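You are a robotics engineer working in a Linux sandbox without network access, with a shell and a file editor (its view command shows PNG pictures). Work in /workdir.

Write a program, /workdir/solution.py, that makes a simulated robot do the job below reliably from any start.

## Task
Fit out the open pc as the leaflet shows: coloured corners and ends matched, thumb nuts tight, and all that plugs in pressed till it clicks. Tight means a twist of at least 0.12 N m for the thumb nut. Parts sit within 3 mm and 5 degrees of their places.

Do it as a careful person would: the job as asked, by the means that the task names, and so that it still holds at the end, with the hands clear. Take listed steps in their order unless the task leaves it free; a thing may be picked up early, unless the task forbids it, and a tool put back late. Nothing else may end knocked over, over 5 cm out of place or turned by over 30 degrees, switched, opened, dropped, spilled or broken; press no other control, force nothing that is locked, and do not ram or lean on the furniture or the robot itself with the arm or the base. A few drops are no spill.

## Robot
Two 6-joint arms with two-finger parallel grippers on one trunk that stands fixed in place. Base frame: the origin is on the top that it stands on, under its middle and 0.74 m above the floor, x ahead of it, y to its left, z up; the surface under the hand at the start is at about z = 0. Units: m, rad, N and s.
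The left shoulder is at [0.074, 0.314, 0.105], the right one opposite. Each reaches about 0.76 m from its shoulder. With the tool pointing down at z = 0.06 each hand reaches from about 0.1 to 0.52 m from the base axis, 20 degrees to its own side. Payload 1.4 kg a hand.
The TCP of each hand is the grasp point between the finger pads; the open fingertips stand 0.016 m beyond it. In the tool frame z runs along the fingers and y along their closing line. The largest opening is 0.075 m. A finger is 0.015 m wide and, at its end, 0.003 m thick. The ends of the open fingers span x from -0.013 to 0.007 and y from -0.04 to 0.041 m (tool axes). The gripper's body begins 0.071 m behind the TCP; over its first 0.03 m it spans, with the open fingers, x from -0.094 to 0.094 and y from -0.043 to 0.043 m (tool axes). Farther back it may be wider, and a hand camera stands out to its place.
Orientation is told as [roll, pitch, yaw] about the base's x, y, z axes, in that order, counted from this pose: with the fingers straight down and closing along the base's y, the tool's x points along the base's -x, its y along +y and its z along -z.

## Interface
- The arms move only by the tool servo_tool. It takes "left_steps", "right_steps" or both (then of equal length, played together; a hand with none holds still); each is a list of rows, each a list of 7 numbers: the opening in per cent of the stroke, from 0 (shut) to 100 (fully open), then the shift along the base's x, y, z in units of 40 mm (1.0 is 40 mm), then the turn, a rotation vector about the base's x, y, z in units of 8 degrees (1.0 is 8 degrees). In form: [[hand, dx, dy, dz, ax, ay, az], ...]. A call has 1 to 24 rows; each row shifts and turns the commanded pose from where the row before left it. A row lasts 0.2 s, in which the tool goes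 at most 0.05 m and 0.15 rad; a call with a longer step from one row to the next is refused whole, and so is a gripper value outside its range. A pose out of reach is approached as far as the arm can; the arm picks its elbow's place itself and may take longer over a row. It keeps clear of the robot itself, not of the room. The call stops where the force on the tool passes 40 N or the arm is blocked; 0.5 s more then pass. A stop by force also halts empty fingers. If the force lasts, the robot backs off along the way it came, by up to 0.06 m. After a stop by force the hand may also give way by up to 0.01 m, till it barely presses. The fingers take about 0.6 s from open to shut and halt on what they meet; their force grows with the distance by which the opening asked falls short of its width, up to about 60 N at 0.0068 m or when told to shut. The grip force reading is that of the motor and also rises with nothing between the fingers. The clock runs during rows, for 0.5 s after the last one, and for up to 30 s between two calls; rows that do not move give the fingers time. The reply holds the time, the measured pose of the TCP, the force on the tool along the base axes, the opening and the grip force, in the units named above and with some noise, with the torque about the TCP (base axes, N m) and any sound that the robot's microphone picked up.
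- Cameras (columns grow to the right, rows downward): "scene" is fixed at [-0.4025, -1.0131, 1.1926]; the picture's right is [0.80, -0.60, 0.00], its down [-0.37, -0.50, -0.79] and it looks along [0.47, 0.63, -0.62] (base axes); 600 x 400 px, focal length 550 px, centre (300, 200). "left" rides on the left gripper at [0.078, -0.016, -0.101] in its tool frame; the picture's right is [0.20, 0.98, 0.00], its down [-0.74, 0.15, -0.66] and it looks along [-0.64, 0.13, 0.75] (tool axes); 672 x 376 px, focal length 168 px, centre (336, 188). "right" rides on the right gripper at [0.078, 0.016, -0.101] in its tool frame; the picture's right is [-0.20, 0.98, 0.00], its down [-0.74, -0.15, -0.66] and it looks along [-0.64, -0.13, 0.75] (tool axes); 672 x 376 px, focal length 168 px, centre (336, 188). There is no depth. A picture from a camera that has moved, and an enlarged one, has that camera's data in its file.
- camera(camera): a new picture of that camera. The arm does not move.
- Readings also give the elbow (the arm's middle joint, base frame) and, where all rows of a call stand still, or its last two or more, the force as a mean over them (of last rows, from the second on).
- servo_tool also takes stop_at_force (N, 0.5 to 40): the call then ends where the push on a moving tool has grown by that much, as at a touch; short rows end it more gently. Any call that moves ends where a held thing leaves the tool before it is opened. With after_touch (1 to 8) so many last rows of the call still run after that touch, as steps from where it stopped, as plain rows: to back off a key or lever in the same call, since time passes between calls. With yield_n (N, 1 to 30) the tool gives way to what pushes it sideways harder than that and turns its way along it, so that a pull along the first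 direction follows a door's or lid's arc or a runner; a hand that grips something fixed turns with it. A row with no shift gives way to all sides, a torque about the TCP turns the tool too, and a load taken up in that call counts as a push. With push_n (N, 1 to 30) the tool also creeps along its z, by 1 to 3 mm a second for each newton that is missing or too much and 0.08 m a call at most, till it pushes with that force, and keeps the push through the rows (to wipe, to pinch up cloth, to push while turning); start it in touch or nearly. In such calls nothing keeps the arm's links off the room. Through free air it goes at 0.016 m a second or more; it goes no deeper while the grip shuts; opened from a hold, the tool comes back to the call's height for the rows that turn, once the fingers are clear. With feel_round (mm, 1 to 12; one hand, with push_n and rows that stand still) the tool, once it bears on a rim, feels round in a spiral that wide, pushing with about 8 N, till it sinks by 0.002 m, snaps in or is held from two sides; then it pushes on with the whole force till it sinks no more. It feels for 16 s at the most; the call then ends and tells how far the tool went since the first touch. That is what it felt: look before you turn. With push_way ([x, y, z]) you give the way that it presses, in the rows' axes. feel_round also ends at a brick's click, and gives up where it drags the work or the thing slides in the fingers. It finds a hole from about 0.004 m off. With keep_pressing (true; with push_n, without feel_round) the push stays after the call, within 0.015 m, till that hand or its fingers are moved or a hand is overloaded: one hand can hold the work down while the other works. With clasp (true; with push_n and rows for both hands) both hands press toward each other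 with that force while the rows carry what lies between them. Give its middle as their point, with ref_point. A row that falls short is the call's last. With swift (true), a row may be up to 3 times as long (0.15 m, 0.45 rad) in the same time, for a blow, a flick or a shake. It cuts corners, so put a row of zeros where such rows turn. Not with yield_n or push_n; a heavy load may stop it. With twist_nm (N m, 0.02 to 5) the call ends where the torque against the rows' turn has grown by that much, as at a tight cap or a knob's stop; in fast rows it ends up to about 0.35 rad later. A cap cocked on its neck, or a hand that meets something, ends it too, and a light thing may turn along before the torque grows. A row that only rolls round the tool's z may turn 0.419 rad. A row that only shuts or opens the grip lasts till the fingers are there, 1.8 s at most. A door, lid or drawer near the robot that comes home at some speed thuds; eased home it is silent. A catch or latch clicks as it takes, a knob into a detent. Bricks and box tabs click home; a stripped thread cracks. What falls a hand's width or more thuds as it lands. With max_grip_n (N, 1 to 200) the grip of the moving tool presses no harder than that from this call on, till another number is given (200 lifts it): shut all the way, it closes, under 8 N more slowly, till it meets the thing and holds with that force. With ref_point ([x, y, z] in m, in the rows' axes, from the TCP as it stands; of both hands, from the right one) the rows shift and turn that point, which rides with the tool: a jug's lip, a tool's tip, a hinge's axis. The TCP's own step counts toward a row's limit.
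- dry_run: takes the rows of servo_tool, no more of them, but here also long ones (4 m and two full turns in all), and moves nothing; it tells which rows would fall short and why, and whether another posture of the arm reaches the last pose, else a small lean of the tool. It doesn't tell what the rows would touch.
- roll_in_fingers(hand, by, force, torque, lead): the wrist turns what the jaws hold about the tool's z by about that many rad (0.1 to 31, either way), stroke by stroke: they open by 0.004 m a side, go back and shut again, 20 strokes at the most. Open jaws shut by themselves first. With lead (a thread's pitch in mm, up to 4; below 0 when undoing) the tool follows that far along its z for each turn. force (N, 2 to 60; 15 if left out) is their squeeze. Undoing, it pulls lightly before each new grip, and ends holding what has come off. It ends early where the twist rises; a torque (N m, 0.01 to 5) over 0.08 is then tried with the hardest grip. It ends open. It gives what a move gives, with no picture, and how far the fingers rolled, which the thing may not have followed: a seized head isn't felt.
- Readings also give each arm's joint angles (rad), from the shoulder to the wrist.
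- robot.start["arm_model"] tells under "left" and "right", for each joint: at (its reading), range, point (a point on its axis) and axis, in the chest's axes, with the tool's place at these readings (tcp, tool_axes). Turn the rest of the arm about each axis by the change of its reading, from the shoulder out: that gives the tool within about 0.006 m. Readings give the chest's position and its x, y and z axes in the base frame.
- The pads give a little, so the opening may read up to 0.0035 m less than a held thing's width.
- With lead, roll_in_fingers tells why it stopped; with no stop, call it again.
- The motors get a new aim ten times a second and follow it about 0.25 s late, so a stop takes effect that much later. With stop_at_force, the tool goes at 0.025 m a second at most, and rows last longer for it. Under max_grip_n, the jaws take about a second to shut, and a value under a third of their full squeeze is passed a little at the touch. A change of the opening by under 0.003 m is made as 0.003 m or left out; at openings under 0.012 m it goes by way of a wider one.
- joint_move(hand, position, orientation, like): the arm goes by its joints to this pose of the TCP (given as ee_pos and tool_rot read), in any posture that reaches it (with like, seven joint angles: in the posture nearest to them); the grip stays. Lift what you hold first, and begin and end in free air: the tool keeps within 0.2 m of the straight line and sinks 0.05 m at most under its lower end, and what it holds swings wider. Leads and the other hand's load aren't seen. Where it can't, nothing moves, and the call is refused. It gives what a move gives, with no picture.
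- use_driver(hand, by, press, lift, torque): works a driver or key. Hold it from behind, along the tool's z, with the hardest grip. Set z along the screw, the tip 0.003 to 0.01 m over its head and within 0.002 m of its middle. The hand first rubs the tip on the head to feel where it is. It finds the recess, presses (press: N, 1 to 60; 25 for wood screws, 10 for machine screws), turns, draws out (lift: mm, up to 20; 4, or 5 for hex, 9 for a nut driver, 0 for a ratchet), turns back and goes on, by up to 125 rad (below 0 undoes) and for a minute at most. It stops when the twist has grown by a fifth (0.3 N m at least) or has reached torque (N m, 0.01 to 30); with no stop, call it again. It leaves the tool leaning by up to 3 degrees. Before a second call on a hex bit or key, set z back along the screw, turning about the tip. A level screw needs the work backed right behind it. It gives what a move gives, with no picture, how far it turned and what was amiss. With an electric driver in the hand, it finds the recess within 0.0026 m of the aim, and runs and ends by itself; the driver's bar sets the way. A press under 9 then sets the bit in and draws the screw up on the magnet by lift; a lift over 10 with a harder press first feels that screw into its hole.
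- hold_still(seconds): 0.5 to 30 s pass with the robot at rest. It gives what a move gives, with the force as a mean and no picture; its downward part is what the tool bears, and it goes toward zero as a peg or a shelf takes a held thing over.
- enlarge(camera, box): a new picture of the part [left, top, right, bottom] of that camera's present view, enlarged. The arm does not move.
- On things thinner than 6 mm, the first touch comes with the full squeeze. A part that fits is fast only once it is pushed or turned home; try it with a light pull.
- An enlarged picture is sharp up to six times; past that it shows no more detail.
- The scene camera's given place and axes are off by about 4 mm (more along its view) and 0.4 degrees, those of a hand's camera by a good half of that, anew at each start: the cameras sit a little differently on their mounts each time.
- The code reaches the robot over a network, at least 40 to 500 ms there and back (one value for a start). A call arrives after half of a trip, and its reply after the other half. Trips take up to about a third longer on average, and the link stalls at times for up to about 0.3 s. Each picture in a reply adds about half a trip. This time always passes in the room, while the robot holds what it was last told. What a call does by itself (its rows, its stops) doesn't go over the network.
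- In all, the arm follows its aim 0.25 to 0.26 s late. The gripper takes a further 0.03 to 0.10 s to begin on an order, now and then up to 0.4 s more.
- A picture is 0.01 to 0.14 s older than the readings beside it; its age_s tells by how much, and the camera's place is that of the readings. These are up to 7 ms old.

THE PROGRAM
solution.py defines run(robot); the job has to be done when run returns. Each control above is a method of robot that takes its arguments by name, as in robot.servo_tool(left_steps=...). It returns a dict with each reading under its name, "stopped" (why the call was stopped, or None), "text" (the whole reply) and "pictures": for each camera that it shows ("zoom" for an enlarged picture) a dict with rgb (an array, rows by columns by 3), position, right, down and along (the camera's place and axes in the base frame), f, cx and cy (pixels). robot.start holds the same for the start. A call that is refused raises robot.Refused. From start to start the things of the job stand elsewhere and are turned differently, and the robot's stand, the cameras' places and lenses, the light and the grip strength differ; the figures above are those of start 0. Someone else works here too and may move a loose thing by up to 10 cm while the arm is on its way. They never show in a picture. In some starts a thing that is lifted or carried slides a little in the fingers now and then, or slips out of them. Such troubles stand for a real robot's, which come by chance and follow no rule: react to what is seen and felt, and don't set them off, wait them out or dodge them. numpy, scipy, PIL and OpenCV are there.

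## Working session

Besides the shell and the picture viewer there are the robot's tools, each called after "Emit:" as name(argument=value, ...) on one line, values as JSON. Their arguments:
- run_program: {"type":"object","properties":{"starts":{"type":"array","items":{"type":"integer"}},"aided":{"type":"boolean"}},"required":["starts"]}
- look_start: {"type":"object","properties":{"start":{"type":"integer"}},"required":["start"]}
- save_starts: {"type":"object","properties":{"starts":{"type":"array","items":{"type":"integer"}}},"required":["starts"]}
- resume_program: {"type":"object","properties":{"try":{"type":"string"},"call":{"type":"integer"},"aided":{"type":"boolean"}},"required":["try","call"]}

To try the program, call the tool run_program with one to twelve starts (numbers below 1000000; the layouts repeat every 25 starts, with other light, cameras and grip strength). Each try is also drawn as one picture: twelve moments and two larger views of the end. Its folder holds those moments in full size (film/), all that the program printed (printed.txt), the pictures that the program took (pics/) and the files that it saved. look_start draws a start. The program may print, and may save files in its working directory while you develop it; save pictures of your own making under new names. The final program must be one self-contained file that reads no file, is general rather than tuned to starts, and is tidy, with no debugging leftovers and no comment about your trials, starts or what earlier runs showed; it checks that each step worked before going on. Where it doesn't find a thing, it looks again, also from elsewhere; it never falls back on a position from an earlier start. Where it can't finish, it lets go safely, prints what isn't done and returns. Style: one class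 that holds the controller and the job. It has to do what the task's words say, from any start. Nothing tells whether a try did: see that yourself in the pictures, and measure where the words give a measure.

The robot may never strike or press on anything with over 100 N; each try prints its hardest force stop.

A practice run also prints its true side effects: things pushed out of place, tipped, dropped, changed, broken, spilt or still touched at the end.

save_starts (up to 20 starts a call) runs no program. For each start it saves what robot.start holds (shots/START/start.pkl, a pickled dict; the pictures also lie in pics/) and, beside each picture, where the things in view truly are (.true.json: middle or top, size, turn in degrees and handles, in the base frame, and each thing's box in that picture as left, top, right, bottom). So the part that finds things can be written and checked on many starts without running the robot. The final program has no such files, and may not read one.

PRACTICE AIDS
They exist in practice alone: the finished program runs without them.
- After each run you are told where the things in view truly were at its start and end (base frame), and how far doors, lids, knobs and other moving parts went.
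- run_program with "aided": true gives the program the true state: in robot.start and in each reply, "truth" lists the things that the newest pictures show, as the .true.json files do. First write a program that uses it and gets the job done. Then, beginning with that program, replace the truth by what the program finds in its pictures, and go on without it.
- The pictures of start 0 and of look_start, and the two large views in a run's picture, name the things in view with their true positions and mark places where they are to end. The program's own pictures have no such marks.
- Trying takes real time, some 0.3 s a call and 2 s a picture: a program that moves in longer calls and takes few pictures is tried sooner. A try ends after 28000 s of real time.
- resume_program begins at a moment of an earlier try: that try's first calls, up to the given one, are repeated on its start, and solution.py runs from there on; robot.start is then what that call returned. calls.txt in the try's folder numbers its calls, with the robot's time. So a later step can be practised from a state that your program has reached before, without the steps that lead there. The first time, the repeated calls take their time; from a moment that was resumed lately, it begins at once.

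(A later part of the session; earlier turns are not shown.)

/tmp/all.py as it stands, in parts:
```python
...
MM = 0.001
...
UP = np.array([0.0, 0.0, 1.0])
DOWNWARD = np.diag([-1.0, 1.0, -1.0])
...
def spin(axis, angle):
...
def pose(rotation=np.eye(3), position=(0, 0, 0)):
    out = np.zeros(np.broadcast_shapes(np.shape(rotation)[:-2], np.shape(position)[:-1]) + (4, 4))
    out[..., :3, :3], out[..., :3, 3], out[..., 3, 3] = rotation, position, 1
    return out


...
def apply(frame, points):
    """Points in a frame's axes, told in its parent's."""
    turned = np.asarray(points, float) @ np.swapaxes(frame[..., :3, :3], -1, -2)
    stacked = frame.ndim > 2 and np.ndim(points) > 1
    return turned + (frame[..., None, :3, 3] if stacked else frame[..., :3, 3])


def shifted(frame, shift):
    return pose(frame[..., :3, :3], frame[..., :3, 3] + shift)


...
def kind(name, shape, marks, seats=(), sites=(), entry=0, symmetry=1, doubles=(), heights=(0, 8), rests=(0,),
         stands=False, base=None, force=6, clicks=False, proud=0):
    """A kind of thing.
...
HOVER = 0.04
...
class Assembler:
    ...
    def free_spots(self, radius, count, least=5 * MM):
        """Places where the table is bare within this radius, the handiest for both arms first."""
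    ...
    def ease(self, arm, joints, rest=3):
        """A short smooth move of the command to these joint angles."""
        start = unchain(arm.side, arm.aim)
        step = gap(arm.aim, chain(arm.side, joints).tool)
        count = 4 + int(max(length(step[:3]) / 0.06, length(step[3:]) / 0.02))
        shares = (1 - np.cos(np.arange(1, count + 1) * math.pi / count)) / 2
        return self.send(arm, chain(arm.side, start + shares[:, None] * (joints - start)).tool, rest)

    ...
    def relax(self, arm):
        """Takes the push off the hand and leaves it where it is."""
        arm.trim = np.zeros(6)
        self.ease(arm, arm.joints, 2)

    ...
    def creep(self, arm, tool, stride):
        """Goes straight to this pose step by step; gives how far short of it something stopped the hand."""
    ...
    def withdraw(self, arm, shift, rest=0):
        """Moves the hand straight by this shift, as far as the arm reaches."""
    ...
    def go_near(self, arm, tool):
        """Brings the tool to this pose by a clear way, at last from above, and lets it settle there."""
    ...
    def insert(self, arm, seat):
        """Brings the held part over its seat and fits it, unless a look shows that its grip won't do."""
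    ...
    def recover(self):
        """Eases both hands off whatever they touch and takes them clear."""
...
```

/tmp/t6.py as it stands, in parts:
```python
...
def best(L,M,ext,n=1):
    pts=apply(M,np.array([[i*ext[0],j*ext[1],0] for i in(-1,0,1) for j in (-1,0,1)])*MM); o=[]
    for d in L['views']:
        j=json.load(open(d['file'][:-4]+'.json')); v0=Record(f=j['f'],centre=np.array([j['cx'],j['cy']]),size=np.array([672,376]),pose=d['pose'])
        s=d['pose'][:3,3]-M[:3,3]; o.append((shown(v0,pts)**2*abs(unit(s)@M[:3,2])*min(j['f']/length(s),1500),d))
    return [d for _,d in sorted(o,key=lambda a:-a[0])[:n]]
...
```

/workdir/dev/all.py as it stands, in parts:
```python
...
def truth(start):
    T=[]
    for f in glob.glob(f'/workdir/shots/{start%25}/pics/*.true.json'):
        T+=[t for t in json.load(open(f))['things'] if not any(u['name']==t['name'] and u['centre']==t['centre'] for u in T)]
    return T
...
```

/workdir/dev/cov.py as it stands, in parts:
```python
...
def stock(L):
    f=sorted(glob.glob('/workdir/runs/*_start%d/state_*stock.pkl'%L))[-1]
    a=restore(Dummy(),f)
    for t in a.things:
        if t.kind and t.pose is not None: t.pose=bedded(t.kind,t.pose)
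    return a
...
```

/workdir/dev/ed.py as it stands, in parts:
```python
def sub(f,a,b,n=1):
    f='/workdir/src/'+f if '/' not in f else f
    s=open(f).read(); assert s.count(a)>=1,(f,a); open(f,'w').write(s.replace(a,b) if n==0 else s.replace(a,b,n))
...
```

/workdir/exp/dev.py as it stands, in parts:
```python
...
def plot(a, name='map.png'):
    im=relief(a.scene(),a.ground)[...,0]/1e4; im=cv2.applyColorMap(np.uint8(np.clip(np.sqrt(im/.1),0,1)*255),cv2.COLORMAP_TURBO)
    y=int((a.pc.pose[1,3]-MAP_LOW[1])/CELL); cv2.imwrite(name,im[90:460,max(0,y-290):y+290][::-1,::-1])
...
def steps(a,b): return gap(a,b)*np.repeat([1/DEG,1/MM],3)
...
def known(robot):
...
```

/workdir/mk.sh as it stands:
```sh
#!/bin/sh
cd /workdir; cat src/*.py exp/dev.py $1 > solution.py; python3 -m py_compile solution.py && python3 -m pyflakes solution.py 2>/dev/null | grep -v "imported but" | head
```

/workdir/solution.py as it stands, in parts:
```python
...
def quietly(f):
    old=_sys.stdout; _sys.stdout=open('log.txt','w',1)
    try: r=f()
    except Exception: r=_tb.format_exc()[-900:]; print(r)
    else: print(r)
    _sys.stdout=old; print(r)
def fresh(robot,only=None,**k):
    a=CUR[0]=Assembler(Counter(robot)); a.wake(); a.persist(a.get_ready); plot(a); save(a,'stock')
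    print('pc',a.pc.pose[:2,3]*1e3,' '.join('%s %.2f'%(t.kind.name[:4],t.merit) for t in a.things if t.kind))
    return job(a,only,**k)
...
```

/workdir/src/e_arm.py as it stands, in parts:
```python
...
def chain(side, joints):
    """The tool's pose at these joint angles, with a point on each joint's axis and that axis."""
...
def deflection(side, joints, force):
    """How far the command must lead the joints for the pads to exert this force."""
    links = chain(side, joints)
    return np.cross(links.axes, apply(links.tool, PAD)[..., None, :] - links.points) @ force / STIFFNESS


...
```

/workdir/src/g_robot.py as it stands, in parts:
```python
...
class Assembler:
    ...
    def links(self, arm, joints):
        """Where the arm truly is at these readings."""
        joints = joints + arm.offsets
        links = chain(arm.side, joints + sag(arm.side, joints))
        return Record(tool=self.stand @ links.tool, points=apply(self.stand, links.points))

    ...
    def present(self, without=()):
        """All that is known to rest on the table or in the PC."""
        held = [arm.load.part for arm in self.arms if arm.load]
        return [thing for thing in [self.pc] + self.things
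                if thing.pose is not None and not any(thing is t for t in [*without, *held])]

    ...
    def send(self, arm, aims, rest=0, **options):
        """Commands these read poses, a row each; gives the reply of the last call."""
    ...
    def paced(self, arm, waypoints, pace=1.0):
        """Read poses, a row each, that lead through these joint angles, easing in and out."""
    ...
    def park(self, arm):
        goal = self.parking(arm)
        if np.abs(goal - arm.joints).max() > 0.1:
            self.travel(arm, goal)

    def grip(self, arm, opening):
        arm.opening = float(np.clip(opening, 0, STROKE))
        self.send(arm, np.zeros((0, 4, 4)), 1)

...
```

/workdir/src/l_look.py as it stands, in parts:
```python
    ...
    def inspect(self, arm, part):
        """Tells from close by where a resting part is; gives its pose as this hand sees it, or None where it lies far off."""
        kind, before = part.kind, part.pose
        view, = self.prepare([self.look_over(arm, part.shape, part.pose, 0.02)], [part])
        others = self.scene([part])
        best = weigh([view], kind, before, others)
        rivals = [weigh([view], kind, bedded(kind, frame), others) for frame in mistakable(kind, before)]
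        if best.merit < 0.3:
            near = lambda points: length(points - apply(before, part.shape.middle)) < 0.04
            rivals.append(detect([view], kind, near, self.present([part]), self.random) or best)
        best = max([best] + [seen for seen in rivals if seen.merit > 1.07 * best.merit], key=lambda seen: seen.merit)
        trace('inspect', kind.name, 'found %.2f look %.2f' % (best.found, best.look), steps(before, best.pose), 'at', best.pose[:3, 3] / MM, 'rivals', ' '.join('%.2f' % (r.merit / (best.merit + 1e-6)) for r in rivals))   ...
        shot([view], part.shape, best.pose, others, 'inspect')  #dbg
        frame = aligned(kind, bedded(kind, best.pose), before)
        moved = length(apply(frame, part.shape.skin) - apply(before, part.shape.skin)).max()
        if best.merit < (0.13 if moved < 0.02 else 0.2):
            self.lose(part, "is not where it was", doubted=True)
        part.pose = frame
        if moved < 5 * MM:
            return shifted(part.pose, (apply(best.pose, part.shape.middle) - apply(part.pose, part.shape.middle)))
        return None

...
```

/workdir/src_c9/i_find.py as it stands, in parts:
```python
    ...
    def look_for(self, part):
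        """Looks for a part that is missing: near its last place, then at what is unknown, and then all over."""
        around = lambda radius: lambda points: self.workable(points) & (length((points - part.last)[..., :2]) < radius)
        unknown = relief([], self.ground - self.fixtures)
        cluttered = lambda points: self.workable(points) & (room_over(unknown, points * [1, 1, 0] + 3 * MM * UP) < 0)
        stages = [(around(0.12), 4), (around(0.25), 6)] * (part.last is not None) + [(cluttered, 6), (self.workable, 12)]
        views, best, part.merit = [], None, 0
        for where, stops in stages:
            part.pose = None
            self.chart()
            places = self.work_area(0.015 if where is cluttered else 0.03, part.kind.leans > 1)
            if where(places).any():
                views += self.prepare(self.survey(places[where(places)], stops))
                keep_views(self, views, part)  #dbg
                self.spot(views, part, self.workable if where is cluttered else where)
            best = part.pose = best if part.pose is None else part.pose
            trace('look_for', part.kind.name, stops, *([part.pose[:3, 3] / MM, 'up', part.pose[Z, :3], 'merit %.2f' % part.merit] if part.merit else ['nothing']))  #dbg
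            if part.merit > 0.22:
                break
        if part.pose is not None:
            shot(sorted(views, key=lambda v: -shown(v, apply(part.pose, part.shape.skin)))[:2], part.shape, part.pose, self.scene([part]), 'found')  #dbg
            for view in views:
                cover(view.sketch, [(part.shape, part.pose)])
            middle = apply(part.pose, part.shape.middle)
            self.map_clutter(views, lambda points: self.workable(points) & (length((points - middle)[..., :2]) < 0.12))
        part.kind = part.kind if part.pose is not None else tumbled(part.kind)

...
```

View /workdir/runs/040_start18/pics/000_scene.png

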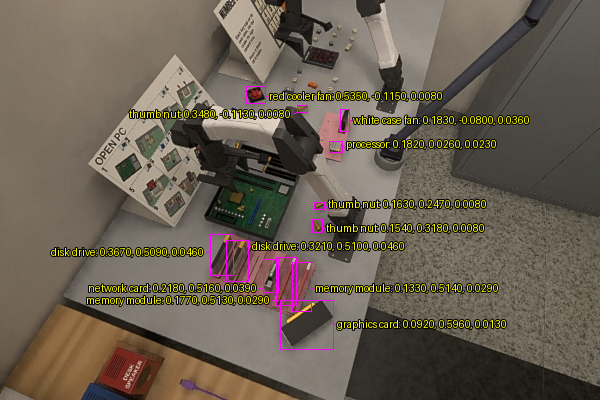

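```bash
cd /workdir; cat > /tmp/s.py <<'E'
__name__='x'
exec(open('/workdir/dev/cov.py').read())
for L in (18,11):
    a=stock(L); plot(a,'/tmp/m%d.png'%L)
    print(L,[(t.kind.name[:6],np.round(apply(t.pose,t.shape.middle)*1e3).astype(int).tolist(),round(t.merit,2)) for t in a.things if t.kind and t.pose is not None])
    print([(t['name'][:14],np.round(np.array(t['centre'])*1e3).astype(int).tolist()) for t in truth(L)])
cv2.imwrite('/tmp/b.png',np.vstack([cv2.resize(cv2.imread('/tmp/m%d.png'%L),None,fx=1.6,fy=1.6) [:,:900] for L in (18,11)]))
E
python3 /tmp/s.py
```

```text
18 [('slotte', [221, 524, 14], np.float64(0.25)), ('pegged', [203, -22, 10], np.float64(0.31)), ('memory', [102, 522, 29], np.float64(0.85)), ('memory', [146, 522, 29], np.float64(0.7)), ('red co', [534, -93, 8], np.float64(0.42)), ('small ', [561, 16, 10], np.float64(0.16)), ('networ', [185, 525, 38], np.float64(0.33)), ('large ', [404, 54, 17], np.float64(0.3)), ('power ', [502, 72, 28], np.float64(0.27)), ('graphi', [57, 601, 14], np.float64(0.42)), ('case f', [176, -71, 36], np.float64(0.59)), ('disk d', [337, 525, 45], np.float64(0.71)), ('disk d', [291, 524, 45], np.float64(0.64)), ('proces', [179, 32, 22], np.float64(0.19)), ('thumb ', [343, -100, 7], np.float64(0.36)), ('thumb ', [132, 324, 7], np.float64(0.26)), ('thumb ', [147, 249, 7], np.float64(0.19)), ('thumb ', [139, 307, 21], np.float64(0.15))]
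[('processor', [182, 26, 23]), ('large heat sin', [411, 34, 18]), ('white case fan', [183, -80, 36]), ('power supply', [505, 52, 28]), ('thumb nut', [154, 318, 8]), ('thumb nut', [348, -113, 8]), ('thumb nut', [498, 134, 8]), ('thumb nut', [163, 247, 8]), ('red cooler fan', [535, -115, 8]), ('small heat sin', [572, -5, 10]), ('memory module', [133, 514, 29]), ('memory module', [177, 513, 29]), ('graphics card', [92, 596, 13]), ('network card', [218, 516, 39]), ('disk drive', [321, 510, 46]), ('disk drive', [367, 509, 46])]
11 [('slotte', [352, 622, 14], np.float64(0.28)), ('pegged', [283, 95, 10], np.float64(0.32)), ('memory', [234, 623, 29], np.float64(0.71)), ('memory', [278, 623, 29], np.float64(0.72)), ('red co', [394, 11, 8], np.float64(0.45)), ('small ', [501, -11, 10], np.float64(0.26)), ('networ', [161, 485, 6], np.float64(0.51)), ('large ', [401, 151, 17], np.float64(0.31)), ('power ', [523, 111, 28], np.float64(0.37)), ('graphi', [166, 624, 9], np.float64(0.36)), ('case f', [259, 43, 36], np.float64(0.68)), ('disk d', [418, 618, 45], np.float64(0.53)), ('disk d', [468, 621, 45], np.float64(0.51)), ('proces', [261, 150, 22], np.float64(0.29)), ('thumb ', [174, 302, 7], np.float64(0.42)), ('thumb ', [55, 171, 7], np.float64(0.42)), ('thumb ', [186, 137, 7], np.float64(0.37)), ('thumb ', [661, 105, 7], np.float64(0.24))]
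[('processor', [261, 146, 23]), ('large heat sin', [401, 146, 18]), ('power supply', [519, 106, 28]), ('thumb nut', [55, 167, 8]), ('thumb nut', [176, 298, 8]), ('thumb nut', [661, 100, 8]), ('red cooler fan', [393, 6, 8]), ('small heat sin', [502, -16, 10]), ('memory module', [236, 616, 29]), ('memory module', [280, 616, 29]), ('graphics card', [170, 617, 8]), ('network card', [164, 480, 6]), ('disk drive', [424, 615, 46]), ('disk drive', [470, 614, 46]), ('number pad', [366, -290, 8]), ('open pc', [368, 370, 20])]
```

View /tmp/b.png

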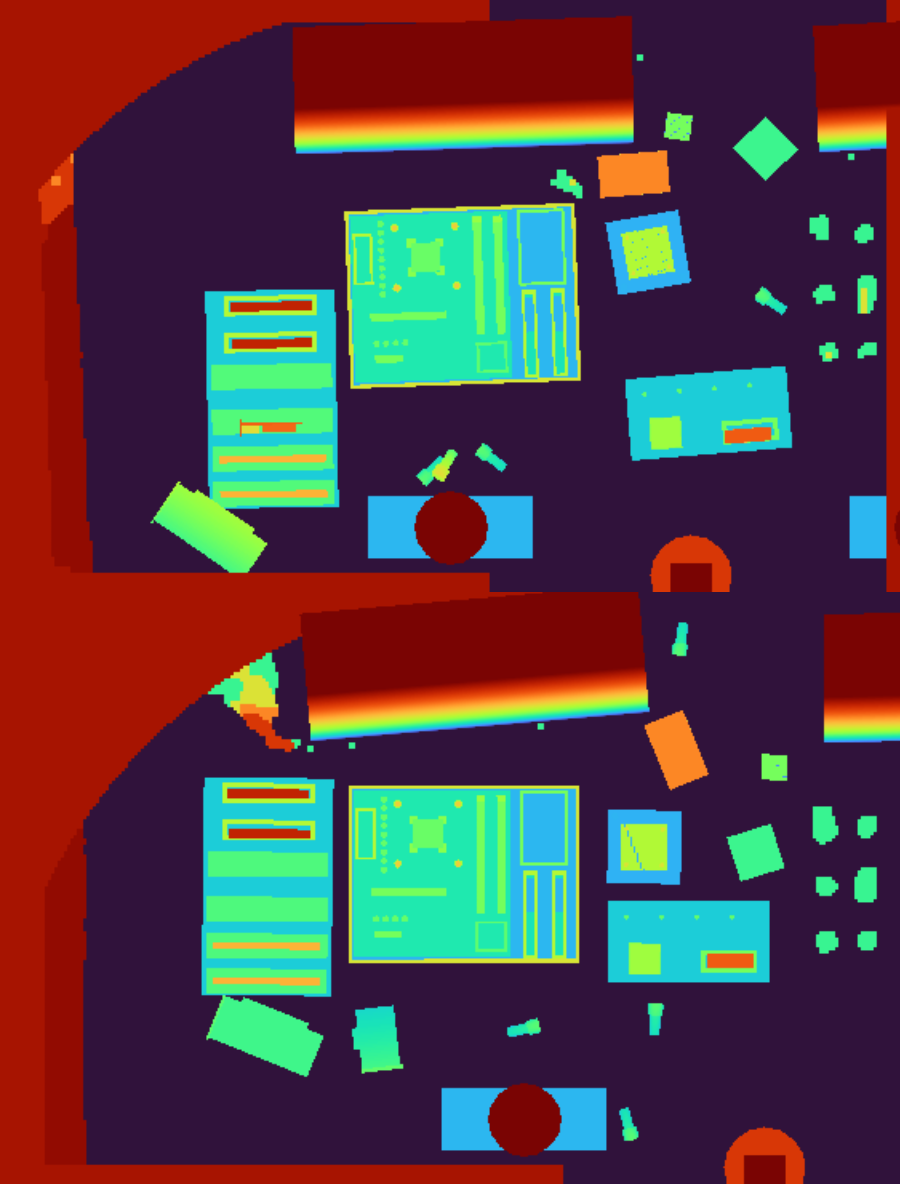

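```bash
cd /workdir; python3 - <<'E'
import sys; sys.path.insert(0,'dev')
from ed import *
sub('i_find.py','''        views, best, part.merit = [], None, 0
        for where, stops in stages:''','''        views, best, part.merit = [], None, 0
        for thing in self.present() if part.last is not None else []:
            if thing.kind and len(thing.kind.seats) and thing.seat is None and thing.merit < 0.22:
                thing.pose = None if around(0.05)(apply(thing.pose, thing.shape.middle)) else thing.pose
        for where, stops in stages:''')
sub('l_look.py','''        part.pose = frame
        if moved''','''        part.pose, part.merit = frame, best.merit
        if moved''')
E
cat src/h_calib.py; time sh dev/cov.sh
```

```text
    # ------------------------------------------------------------ getting to know the robot and the room

    def wake(self):
        """Lifts both hands away from the table and learns how their cameras sit and see."""
        self.chart()
        for arm in self.arms:
            ready = self.posture(arm, 0, 0.24, 0.24, 0.45)
            self.glide(arm, [arm.joints + [0, -0.3, 0.2, 0, 0, 0], ready])
            self.anchor(arm)
            self.note(self.robot.hold_still(seconds=1.0))
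            whole = self.robot.camera(camera=arm.name)["pictures"][arm.name]
            arm.given_mount = arm.mount = inverse(chain(arm.side, arm.joints).tool) @ camera_pose(whole)

    def sweep(self, arm, headings):
        """Pictures of the table from a ring of high postures; they also tell its colour."""
        views = []
        for heading in headings:
            self.travel(arm, self.posture(arm, heading, 0.24, 0.24, 0.45), rest=1)
            views += self.panorama(arm)
        self.park(arm)
        arm.white = table_colour(views)
        return [Record(**{**vars(view), "white": arm.white}) for view in views]

    def panorama(self, arm):
        return [self.picture(arm, arm.lens.size * [column, 0.25], 2) for column in (0.28, 0.72)]

    def survey(self, places, stops):
        """Pictures that show these places on the table from several sides."""
        options = []
        for arm in self.arms:
            joints = self.viewpoints(arm, self.random.choice(places, 3000), (0.22, 0.42))[:250]
            options += [(arm, q) for q in joints[self.room(arm, joints, arm.opening, arm.load) > 0.03]]
        eyes = np.array([self.links(arm, joints).tool @ arm.mount for arm, joints in options])
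        lens = self.arms[0].lens
        local = apply(inverse(eyes), places)
        pixels = project(lens, local) / lens.size
        framed = (np.abs(pixels[..., 0] - 0.5) < 0.45) & (np.abs(pixels[..., 1] - 0.22) < 0.2)
        sight = eyes[:, None, :3, 3] - places
        worth = framed * np.minimum(1, 0.3 * unit(sight)[..., Z] / np.maximum(local[..., Z], 0.1))
        known = relief(self.scene(), 0 * self.ground)
        for share in (0.1, 0.2, 0.35, 0.5):
            worth *= room_over(known, places + share * sight) >= 0
        need, chosen = np.ones(len(places)), []
        for _ in range(stops):
            best = int(np.argmax(worth @ need))
            chosen.append(options[best])
            need *= 1 - 0.7 * worth[best]
            worth *= np.minimum(1, length(eyes[:, :3, 3] - eyes[best, :3, 3]) / 0.12)[:, None]
        views = []
        for arm in self.arms:
            goals = [joints for owner, joints in chosen if owner is arm]
            if goals:
                self.park(self.other(arm))
                views += [view for _ in self.tour(arm, goals) for view in self.panorama(arm)]
        return views

    def tour(self, arm, goals):
        """Visits these joint angles, the nearest first, and pauses at each that can be reached."""
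        while goals:
            waypoints = self.route(arm, goals.pop(np.abs(np.array(goals) - arm.joints).max(1).argmin()))
            if waypoints:
                self.glide(arm, waypoints, rest=2)
                yield

    def find_pc(self, views, former=None):
        """The PC's rough pose, found from its large green board and its former pose."""
        boards = []
        for view in views:
            tone = tones(view.rgb, view.white)
            green = cv2.morphologyEx(np.uint8((tone[..., 1] < -0.25) & (tone[..., 2] < -0.12)), cv2.MORPH_CLOSE,
                                     np.ones((7, 7)))
            rows, columns = np.nonzero(green[::4, ::4])
            boards.append(on_level(view, 4.0 * np.c_[columns, rows], 0.012))
        cells = np.int32((np.concatenate(boards)[:, :2] - MAP_LOW) / 0.01)
        cells = cells[(cells >= 0).all(1) & (cells < MAP_SIZE // 5).all(1)]
        seen = np.zeros(MAP_SIZE // 5, np.float32)
        seen[cells[:, 0], cells[:, 1]] = 1
        crowd = cv2.GaussianBlur(cv2.blur(seen, (19, 19)), (0, 0), 2)
        middle = np.r_[MAP_LOW + (np.array(np.unravel_index(crowd.argmax(), crowd.shape)) + 0.5) * 0.01, 0]
        turns = spin(Z, np.array([0, 0.2, -0.2, 0.4, -0.4, 0.6, -0.6]))
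        guesses = [] if former is None else [former, pose(former[:3, :3], middle - former[:3, :3] @ [0, 0.04, 0])]
        best = Record(found=0)
        for guess in guesses + list(pose(turns, middle - turns @ [0, 0.04, 0])):
            for view in sorted(views, key=lambda v: -shown(v, apply(guess, self.pc.shape.skin)))[:3]:
                best = max(best, fit([view], self.pc.shape, guess, doubt(3, 14), rounds=5), key=lambda r: r.found)
            if best.found > (0.3 if former is None else 0.22):
                return level(best.pose)
        raise Trouble("the PC was not found")

    def calibrate(self):
        """Looks at the PC from all round to learn how far the readings are off."""
        unknown = box("any", (-400, 500), (-1500, 1500), (0, 90)) + box("any", (125, 500), (-1500, 1500), (0, 300))
        self.levels = relief([(body(unknown), self.pc.pose)], self.ground)
        sightings, tips = [], []
        for arm in self.arms:
            distance = length(self.pc.pose[:3, 3] - shoulder(arm.side))
            options = self.viewpoints(arm, np.tile(self.pc.pose[:3, 3], (4000, 1)), (0.18, max(0.3, distance - 0.1)))[:200]
            options = options[self.room(arm, options, arm.opening, None, self.other(arm)) > 0.03]
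            chosen = [options[0]]
            while len(chosen) < 10:
                spread = length((options[:, None] - np.array(chosen)) * [2.5, 2, 1.5, 1.5, 1.5, 0.6]).min(1)
                chosen.append(options[spread.argmax()])
            for _ in self.tour(arm, chosen):
                view = self.look_at(arm, apply(self.pc.pose, 0.8 * self.pc.shape.skin))
                unsure = 1 if sum(seen.arm is arm for seen, *_ in sightings) < 3 else 0.15
                spread = about(inverse(view.pose) @ self.pc.pose, doubt(3, 14)) + doubt(1, 10)
                result = home_in([view], self.pc.shape, self.pc.pose, unsure * spread, [], self.random)
                if result.found > 0.32:
                    sightings.append((view, inverse(view.pose) @ result.pose, result.information))
                if len(chosen) % 3 == 0:
                    tips.append(self.look_at(arm, apply(self.tool(arm), [[0, y, 0] for y in (-0.045, 0.045)]), 0.012))
                if len(sightings) > 1:
                    self.adjust(sightings, tips if not chosen else [])
            self.park(arm)
        self.adjust(sightings, tips)
        if min(sum(view.arm is arm for view, *_ in sightings) for arm in self.arms) < 5:
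            raise Trouble("the PC could not be seen well enough")

    def adjust(self, sightings, tips):
        """Fits the stand's lean, the PC's place, the joints' offsets and the cameras' mounts to what was seen."""
        mounts = []
        for arm in self.arms:
            own = [Record(**{**vars(view), "pose": arm.given_mount, "own": []}) for view in tips if view.arm is arm]
            result = fit(own, fingers_shape(round(arm.width, 4)), np.eye(4), doubt(0.3, 2.5), rounds=5)
            if result.found > 0.2:
                mounts.append((arm, inverse(arm.given_mount) @ result.pose, root(result.information, doubt(0.3, 0.3))))
        weights = [root(information, doubt(0.05, 0.25)) for *_, information in sightings]
        start = self.pc.pose
        spreads = np.r_[0.015, 0.015, 0.004, 0.1, 0.05, 0.05, np.tile([0.04] * 6 + [0.004] * 3 + [0.0025] * 3, 2)]

        def misfit(values):
            self.stand = pose(exp_rot([*values[:2], 0]), [0, 0, values[2]])
            self.pc.pose = start @ pose(spin(Z, values[3]), [*values[4:6], 0])
            out = [values / spreads]
            for arm, own in zip(self.arms, values[6:].reshape(2, 12)):
                arm.offsets, arm.mount = own[:6], nudged(arm.given_mount, own[6:])
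                mine = [k for k, (view, *_) in enumerate(sightings) if view.arm is arm]
                if mine:
                    tools = self.links(arm, np.array([sightings[k][0].joints for k in mine])).tool
                    steps = gap(tools @ arm.mount @ np.array([sightings[k][1] for k in mine]), self.pc.pose)
                    out += [weights[k] @ step for k, step in zip(mine, steps)]
            return np.concatenate(out + [weight @ gap(arm.mount @ seen, np.eye(4)) for arm, seen, weight in mounts])

        misfit(least_squares(misfit, 0 * spreads, x_scale=spreads, loss="soft_l1", f_scale=3, max_nfev=30).x)
0  t7
1  t13
2 graphic(518,141) INF | shove 14 l z16 tilt33 [   1. -250.] t1 t8
3  t10
4  t5
5  t12
6  t4
7 network(178,372) 15h askew14 | shove 10 l z16 tilt5 [-20.  23.] t1 | shove 11 l z5 tilt9 [24. -9.] t1 t8
8  t4
9  t5
10 network(426,467) 16h askew11 | shove 10 l z15 tilt5 [ 40. -20.] t1 t10
11 thumb n(54,171) INF | shove 10 l z13 tilt19 [-42. -17.] t5 | thumb n(661,104) INF | shove 35 r z13 tilt51 [-45.   2.] t1 t17
12  t5
13 graphic(511,145) INF | shove 14 l z20 tilt7 [ 18. 249.] t1 t7
14 graphic(492,493) 15h askew4 | shove 12 l z5 tilt5 [-3. 76.] t1 t15
15 network(575,317) 14h askew9 | shove 12 l z14 tilt14 [-44. 154.] t1 t10
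16  t8
17 thumb n(166,-426) 14h askew15 | shove 9 r z5 tilt4 [-16. -54.] t2 | disk dr(486,132) 15h | shove inf t12
18 thumb n(139,307) 15h askew20 | shove 10 l z13 tilt36 [36. 67.] t3 | thumb n(132,323) 18h askew18 | shove 10 l z5 tilt36 [29. 29.] t3 | shove 11 l z20 tilt4 [20. 34.] t1 t22
19 thumb n MISSING t6
real	1m53.426s
user	3m5.825s
sys	0m4.594s
```

```bash
cd /workdir; diff -rq src src_c9; cat > exp/full.py <<'E'

def run(robot):
    quietly(lambda: fresh(robot,per=420,total=2300))
E
./mk.sh exp/full.py; wc -l solution.py; cat dev/lg.sh dev/sec.sh
```

```text
Files src/e_arm.py and src_c9/e_arm.py differ
Files src/g_robot.py and src_c9/g_robot.py differ
Files src/i_find.py and src_c9/i_find.py differ
Files src/k_work.py and src_c9/k_work.py differ
Files src/l_look.py and src_c9/l_look.py differ
Files src/m_hand.py and src_c9/m_hand.py differ
2924 solution.py
#!/bin/sh
# summary of troubles in runs
for d in /workdir/runs/$1*; do echo "--- $(basename $d)"; grep -E "^==|Trying|FAILED|HEARD|While|Error" $d/log.txt | sed 's/Trying again: //; s/^== /\n/' | cut -c1-${2:-90} | uniq -c | awk '{c=$1; $1=""; printf "%s%s", $0, (c>1? " x" c ";":";")} END{print ""}' | sed 's/; *;/\n/g' | grep ";.*[a-z]" ; done
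#!/bin/sh
awk -v a="== $2" '/^==/{p=index($0,a)==1} p' /workdir/runs/$1/log.txt
```

```bash
cd /workdir; cat > exp/t2.py <<'E'

def run(robot):
    def go():
        a=known(robot); arm=a.arms[0]; a.park(a.arms[1])
        spot=a.free_spots(0.03,1)[0]
        a.grip(arm,0)
        tool=pose(spin(Z,math.atan2(spot[1]-.3,spot[0]-.06))@DOWNWARD,spot+0.03*UP)
        a.go_near(arm,tool); print('left',a.creep(arm,shifted(tool,-0.02*UP),3*MM)/MM, arm.force)
        j=arm.joints
        for f in (20,35,50,60):
            r=a.ease(arm,j+deflection(arm.side,j,-f*UP),2); print(f,r['halt'],arm.force,steps(a.links(arm,j).tool,a.tool(arm)))
            if r['halt']: break
        a.relax(arm); print(arm.force,steps(a.links(arm,j).tool,a.tool(arm)))
        a.withdraw(arm,HOVER*UP,3); print('free',steps(arm.aim,chain(arm.side,arm.joints).tool))
        # twist stop in free air, from friction
        q=arm.joints+np.linspace(0,1,5)[1:,None]*[0,0,0,0,0,1.]
        r=a.send(arm,a.paced(arm,q),twist_nm=0.02); print(r['halt']); a.send(arm,np.zeros((0,4,4)),3); print('free',steps(arm.aim,chain(arm.side,arm.joints).tool))
        a.recover()
    quietly(go)
E
./mk.sh exp/t2.py
```

```text
(no output)
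```

Emit:
run_program(starts=[0])

```text
start 0: the program ran to its end; ended at 71 s after 36 calls; force stops 1, the hardest at 43 N; side effects: none; picture: runs/041_start0/film.png
truly, at the start (base frame, m): processor middle [0.266, -0.085, 0.023], turned -94.0 degrees; large heat sink middle [0.41, -0.112, 0.018], turned -90.0 degrees; white case fan middle [0.254, -0.191, 0.036], turned -94.0 degrees; power supply middle [0.502, -0.119, 0.028], turned -2.0 degrees; thumb nut middle [0.201, 0.102, 0.008], turned 88.0 degrees; thumb nut middle [0.42, -0.264, 0.008], turned -79.0 degrees; thumb nut middle [0.107, 0.056, 0.008], turned -118.0 degrees; small heat sink middle [0.383, -0.207, 0.01], turned -91.0 degrees; memory module middle [0.212, 0.428, 0.029], turned -93.0 degrees; memory module middle [0.256, 0.425, 0.029], turned -93.0 degrees; graphics card middle [0.352, 0.421, 0.043], turned -93.0 degrees; network card middle [0.573, 0.384, 0.006], turned 8.0 degrees; disk drive middle [0.4, 0.418, 0.046], turned -93.0 degrees; disk drive middle [0.445, 0.415, 0.046], turned -93.0 degrees; plus key cap middle [0.424, -0.331, 0.006], turned -82.0 degrees; num lock key cap middle [0.348, -0.334, 0.006], turned -108.0 degrees
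truly, at the end (base frame, m): processor middle [0.266, -0.085, 0.023], turned -94.0 degrees; large heat sink middle [0.41, -0.112, 0.018], turned -90.0 degrees; white case fan middle [0.254, -0.191, 0.036], turned -94.0 degrees; power supply middle [0.502, -0.119, 0.028], turned -2.0 degrees; thumb nut middle [0.42, -0.264, 0.008], turned -79.0 degrees; thumb nut middle [0.215, -0.149, 0.011], turned -163.0 degrees; red cooler fan middle [0.616, -0.173, 0.008], turned 65.0 degrees; memory module middle [0.212, 0.428, 0.029], turned -93.0 degrees; memory module middle [0.256, 0.425, 0.029], turned -93.0 degrees; graphics card middle [0.352, 0.421, 0.043], turned -93.0 degrees; network card middle [0.573, 0.384, 0.006], turned 8.0 degrees; disk drive middle [0.4, 0.418, 0.046], turned -93.0 degrees; disk drive middle [0.445, 0.415, 0.046], turned -93.0 degrees; two key cap middle [0.276, -0.442, 0.006], turned -108.0 degrees; three key cap middle [0.279, -0.386, 0.006], turned -68.0 degrees; one key cap middle [0.279, -0.336, 0.006], turned -71.0 degrees
None
```

```bash
cd /workdir; cat $(ls -d runs/04* | tail -1)/log.txt | cut -c1-300
```

```text
[2] anchored [0.1 0.  0.  0.  0.  0.2] F [0.8 0.1 0.5]
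[6] anchored [ 0.   0.   0.1  0.1  0.2 -0. ] F [-0.1  0.3 -0.4]
left 6.699158995471811 [ 1.4 -1.5  5.6]
20 None [-0.4  1.1 17.2] [ 0.   0.4 -0.2  0.4  0.5  1.5]
35 None [ 0.4 -1.4 30.7] [-0.1  1.3 -0.1  3.5  0.1  6.3]
[23] STOPPED stopped in row 5 (left hand): the force on the tool passed its limit at 43 N (the readings are from after the stop); the commanded pose is now the measured one
[24] anchored [ 0.  -0.1 -0.  -0.1  0.  -0.5] F [ 1.6 -1.3  0.7]
50 stopped in row 5 (left hand): the force on the tool passed its limit at 43 N (the readings are from after the stop); the commanded pose is now the measured one [ 1.6 -1.3  0.7] [-0.1  2.2 -0.2  8.8 -0.1 -0.4]
[ 0.5 -0.9  0.2] [-0.1  2.2 -0.1  8.8 -0.1 -0.4]
free [-0.   0.5 -0.   0.7  0.4  3.1]
None
free [-0.1  0.   0.4  0.5  0.7  0.5]
[32] anchored [ 0.1 -0.1 -0.1 -0.2 -0.3  0.1] F [-0.1 -2.3 -0.3]
[36] anchored [-0.   0.1  0.   0.1 -0.  -0. ] F [ 0.  -0.7  1. ]
None
```

```bash
cd /workdir; ./mk.sh exp/full.py; df -h /workdir | tail -1
```

```text
/dev/vda        252G  5.8G   76G   8% /
```

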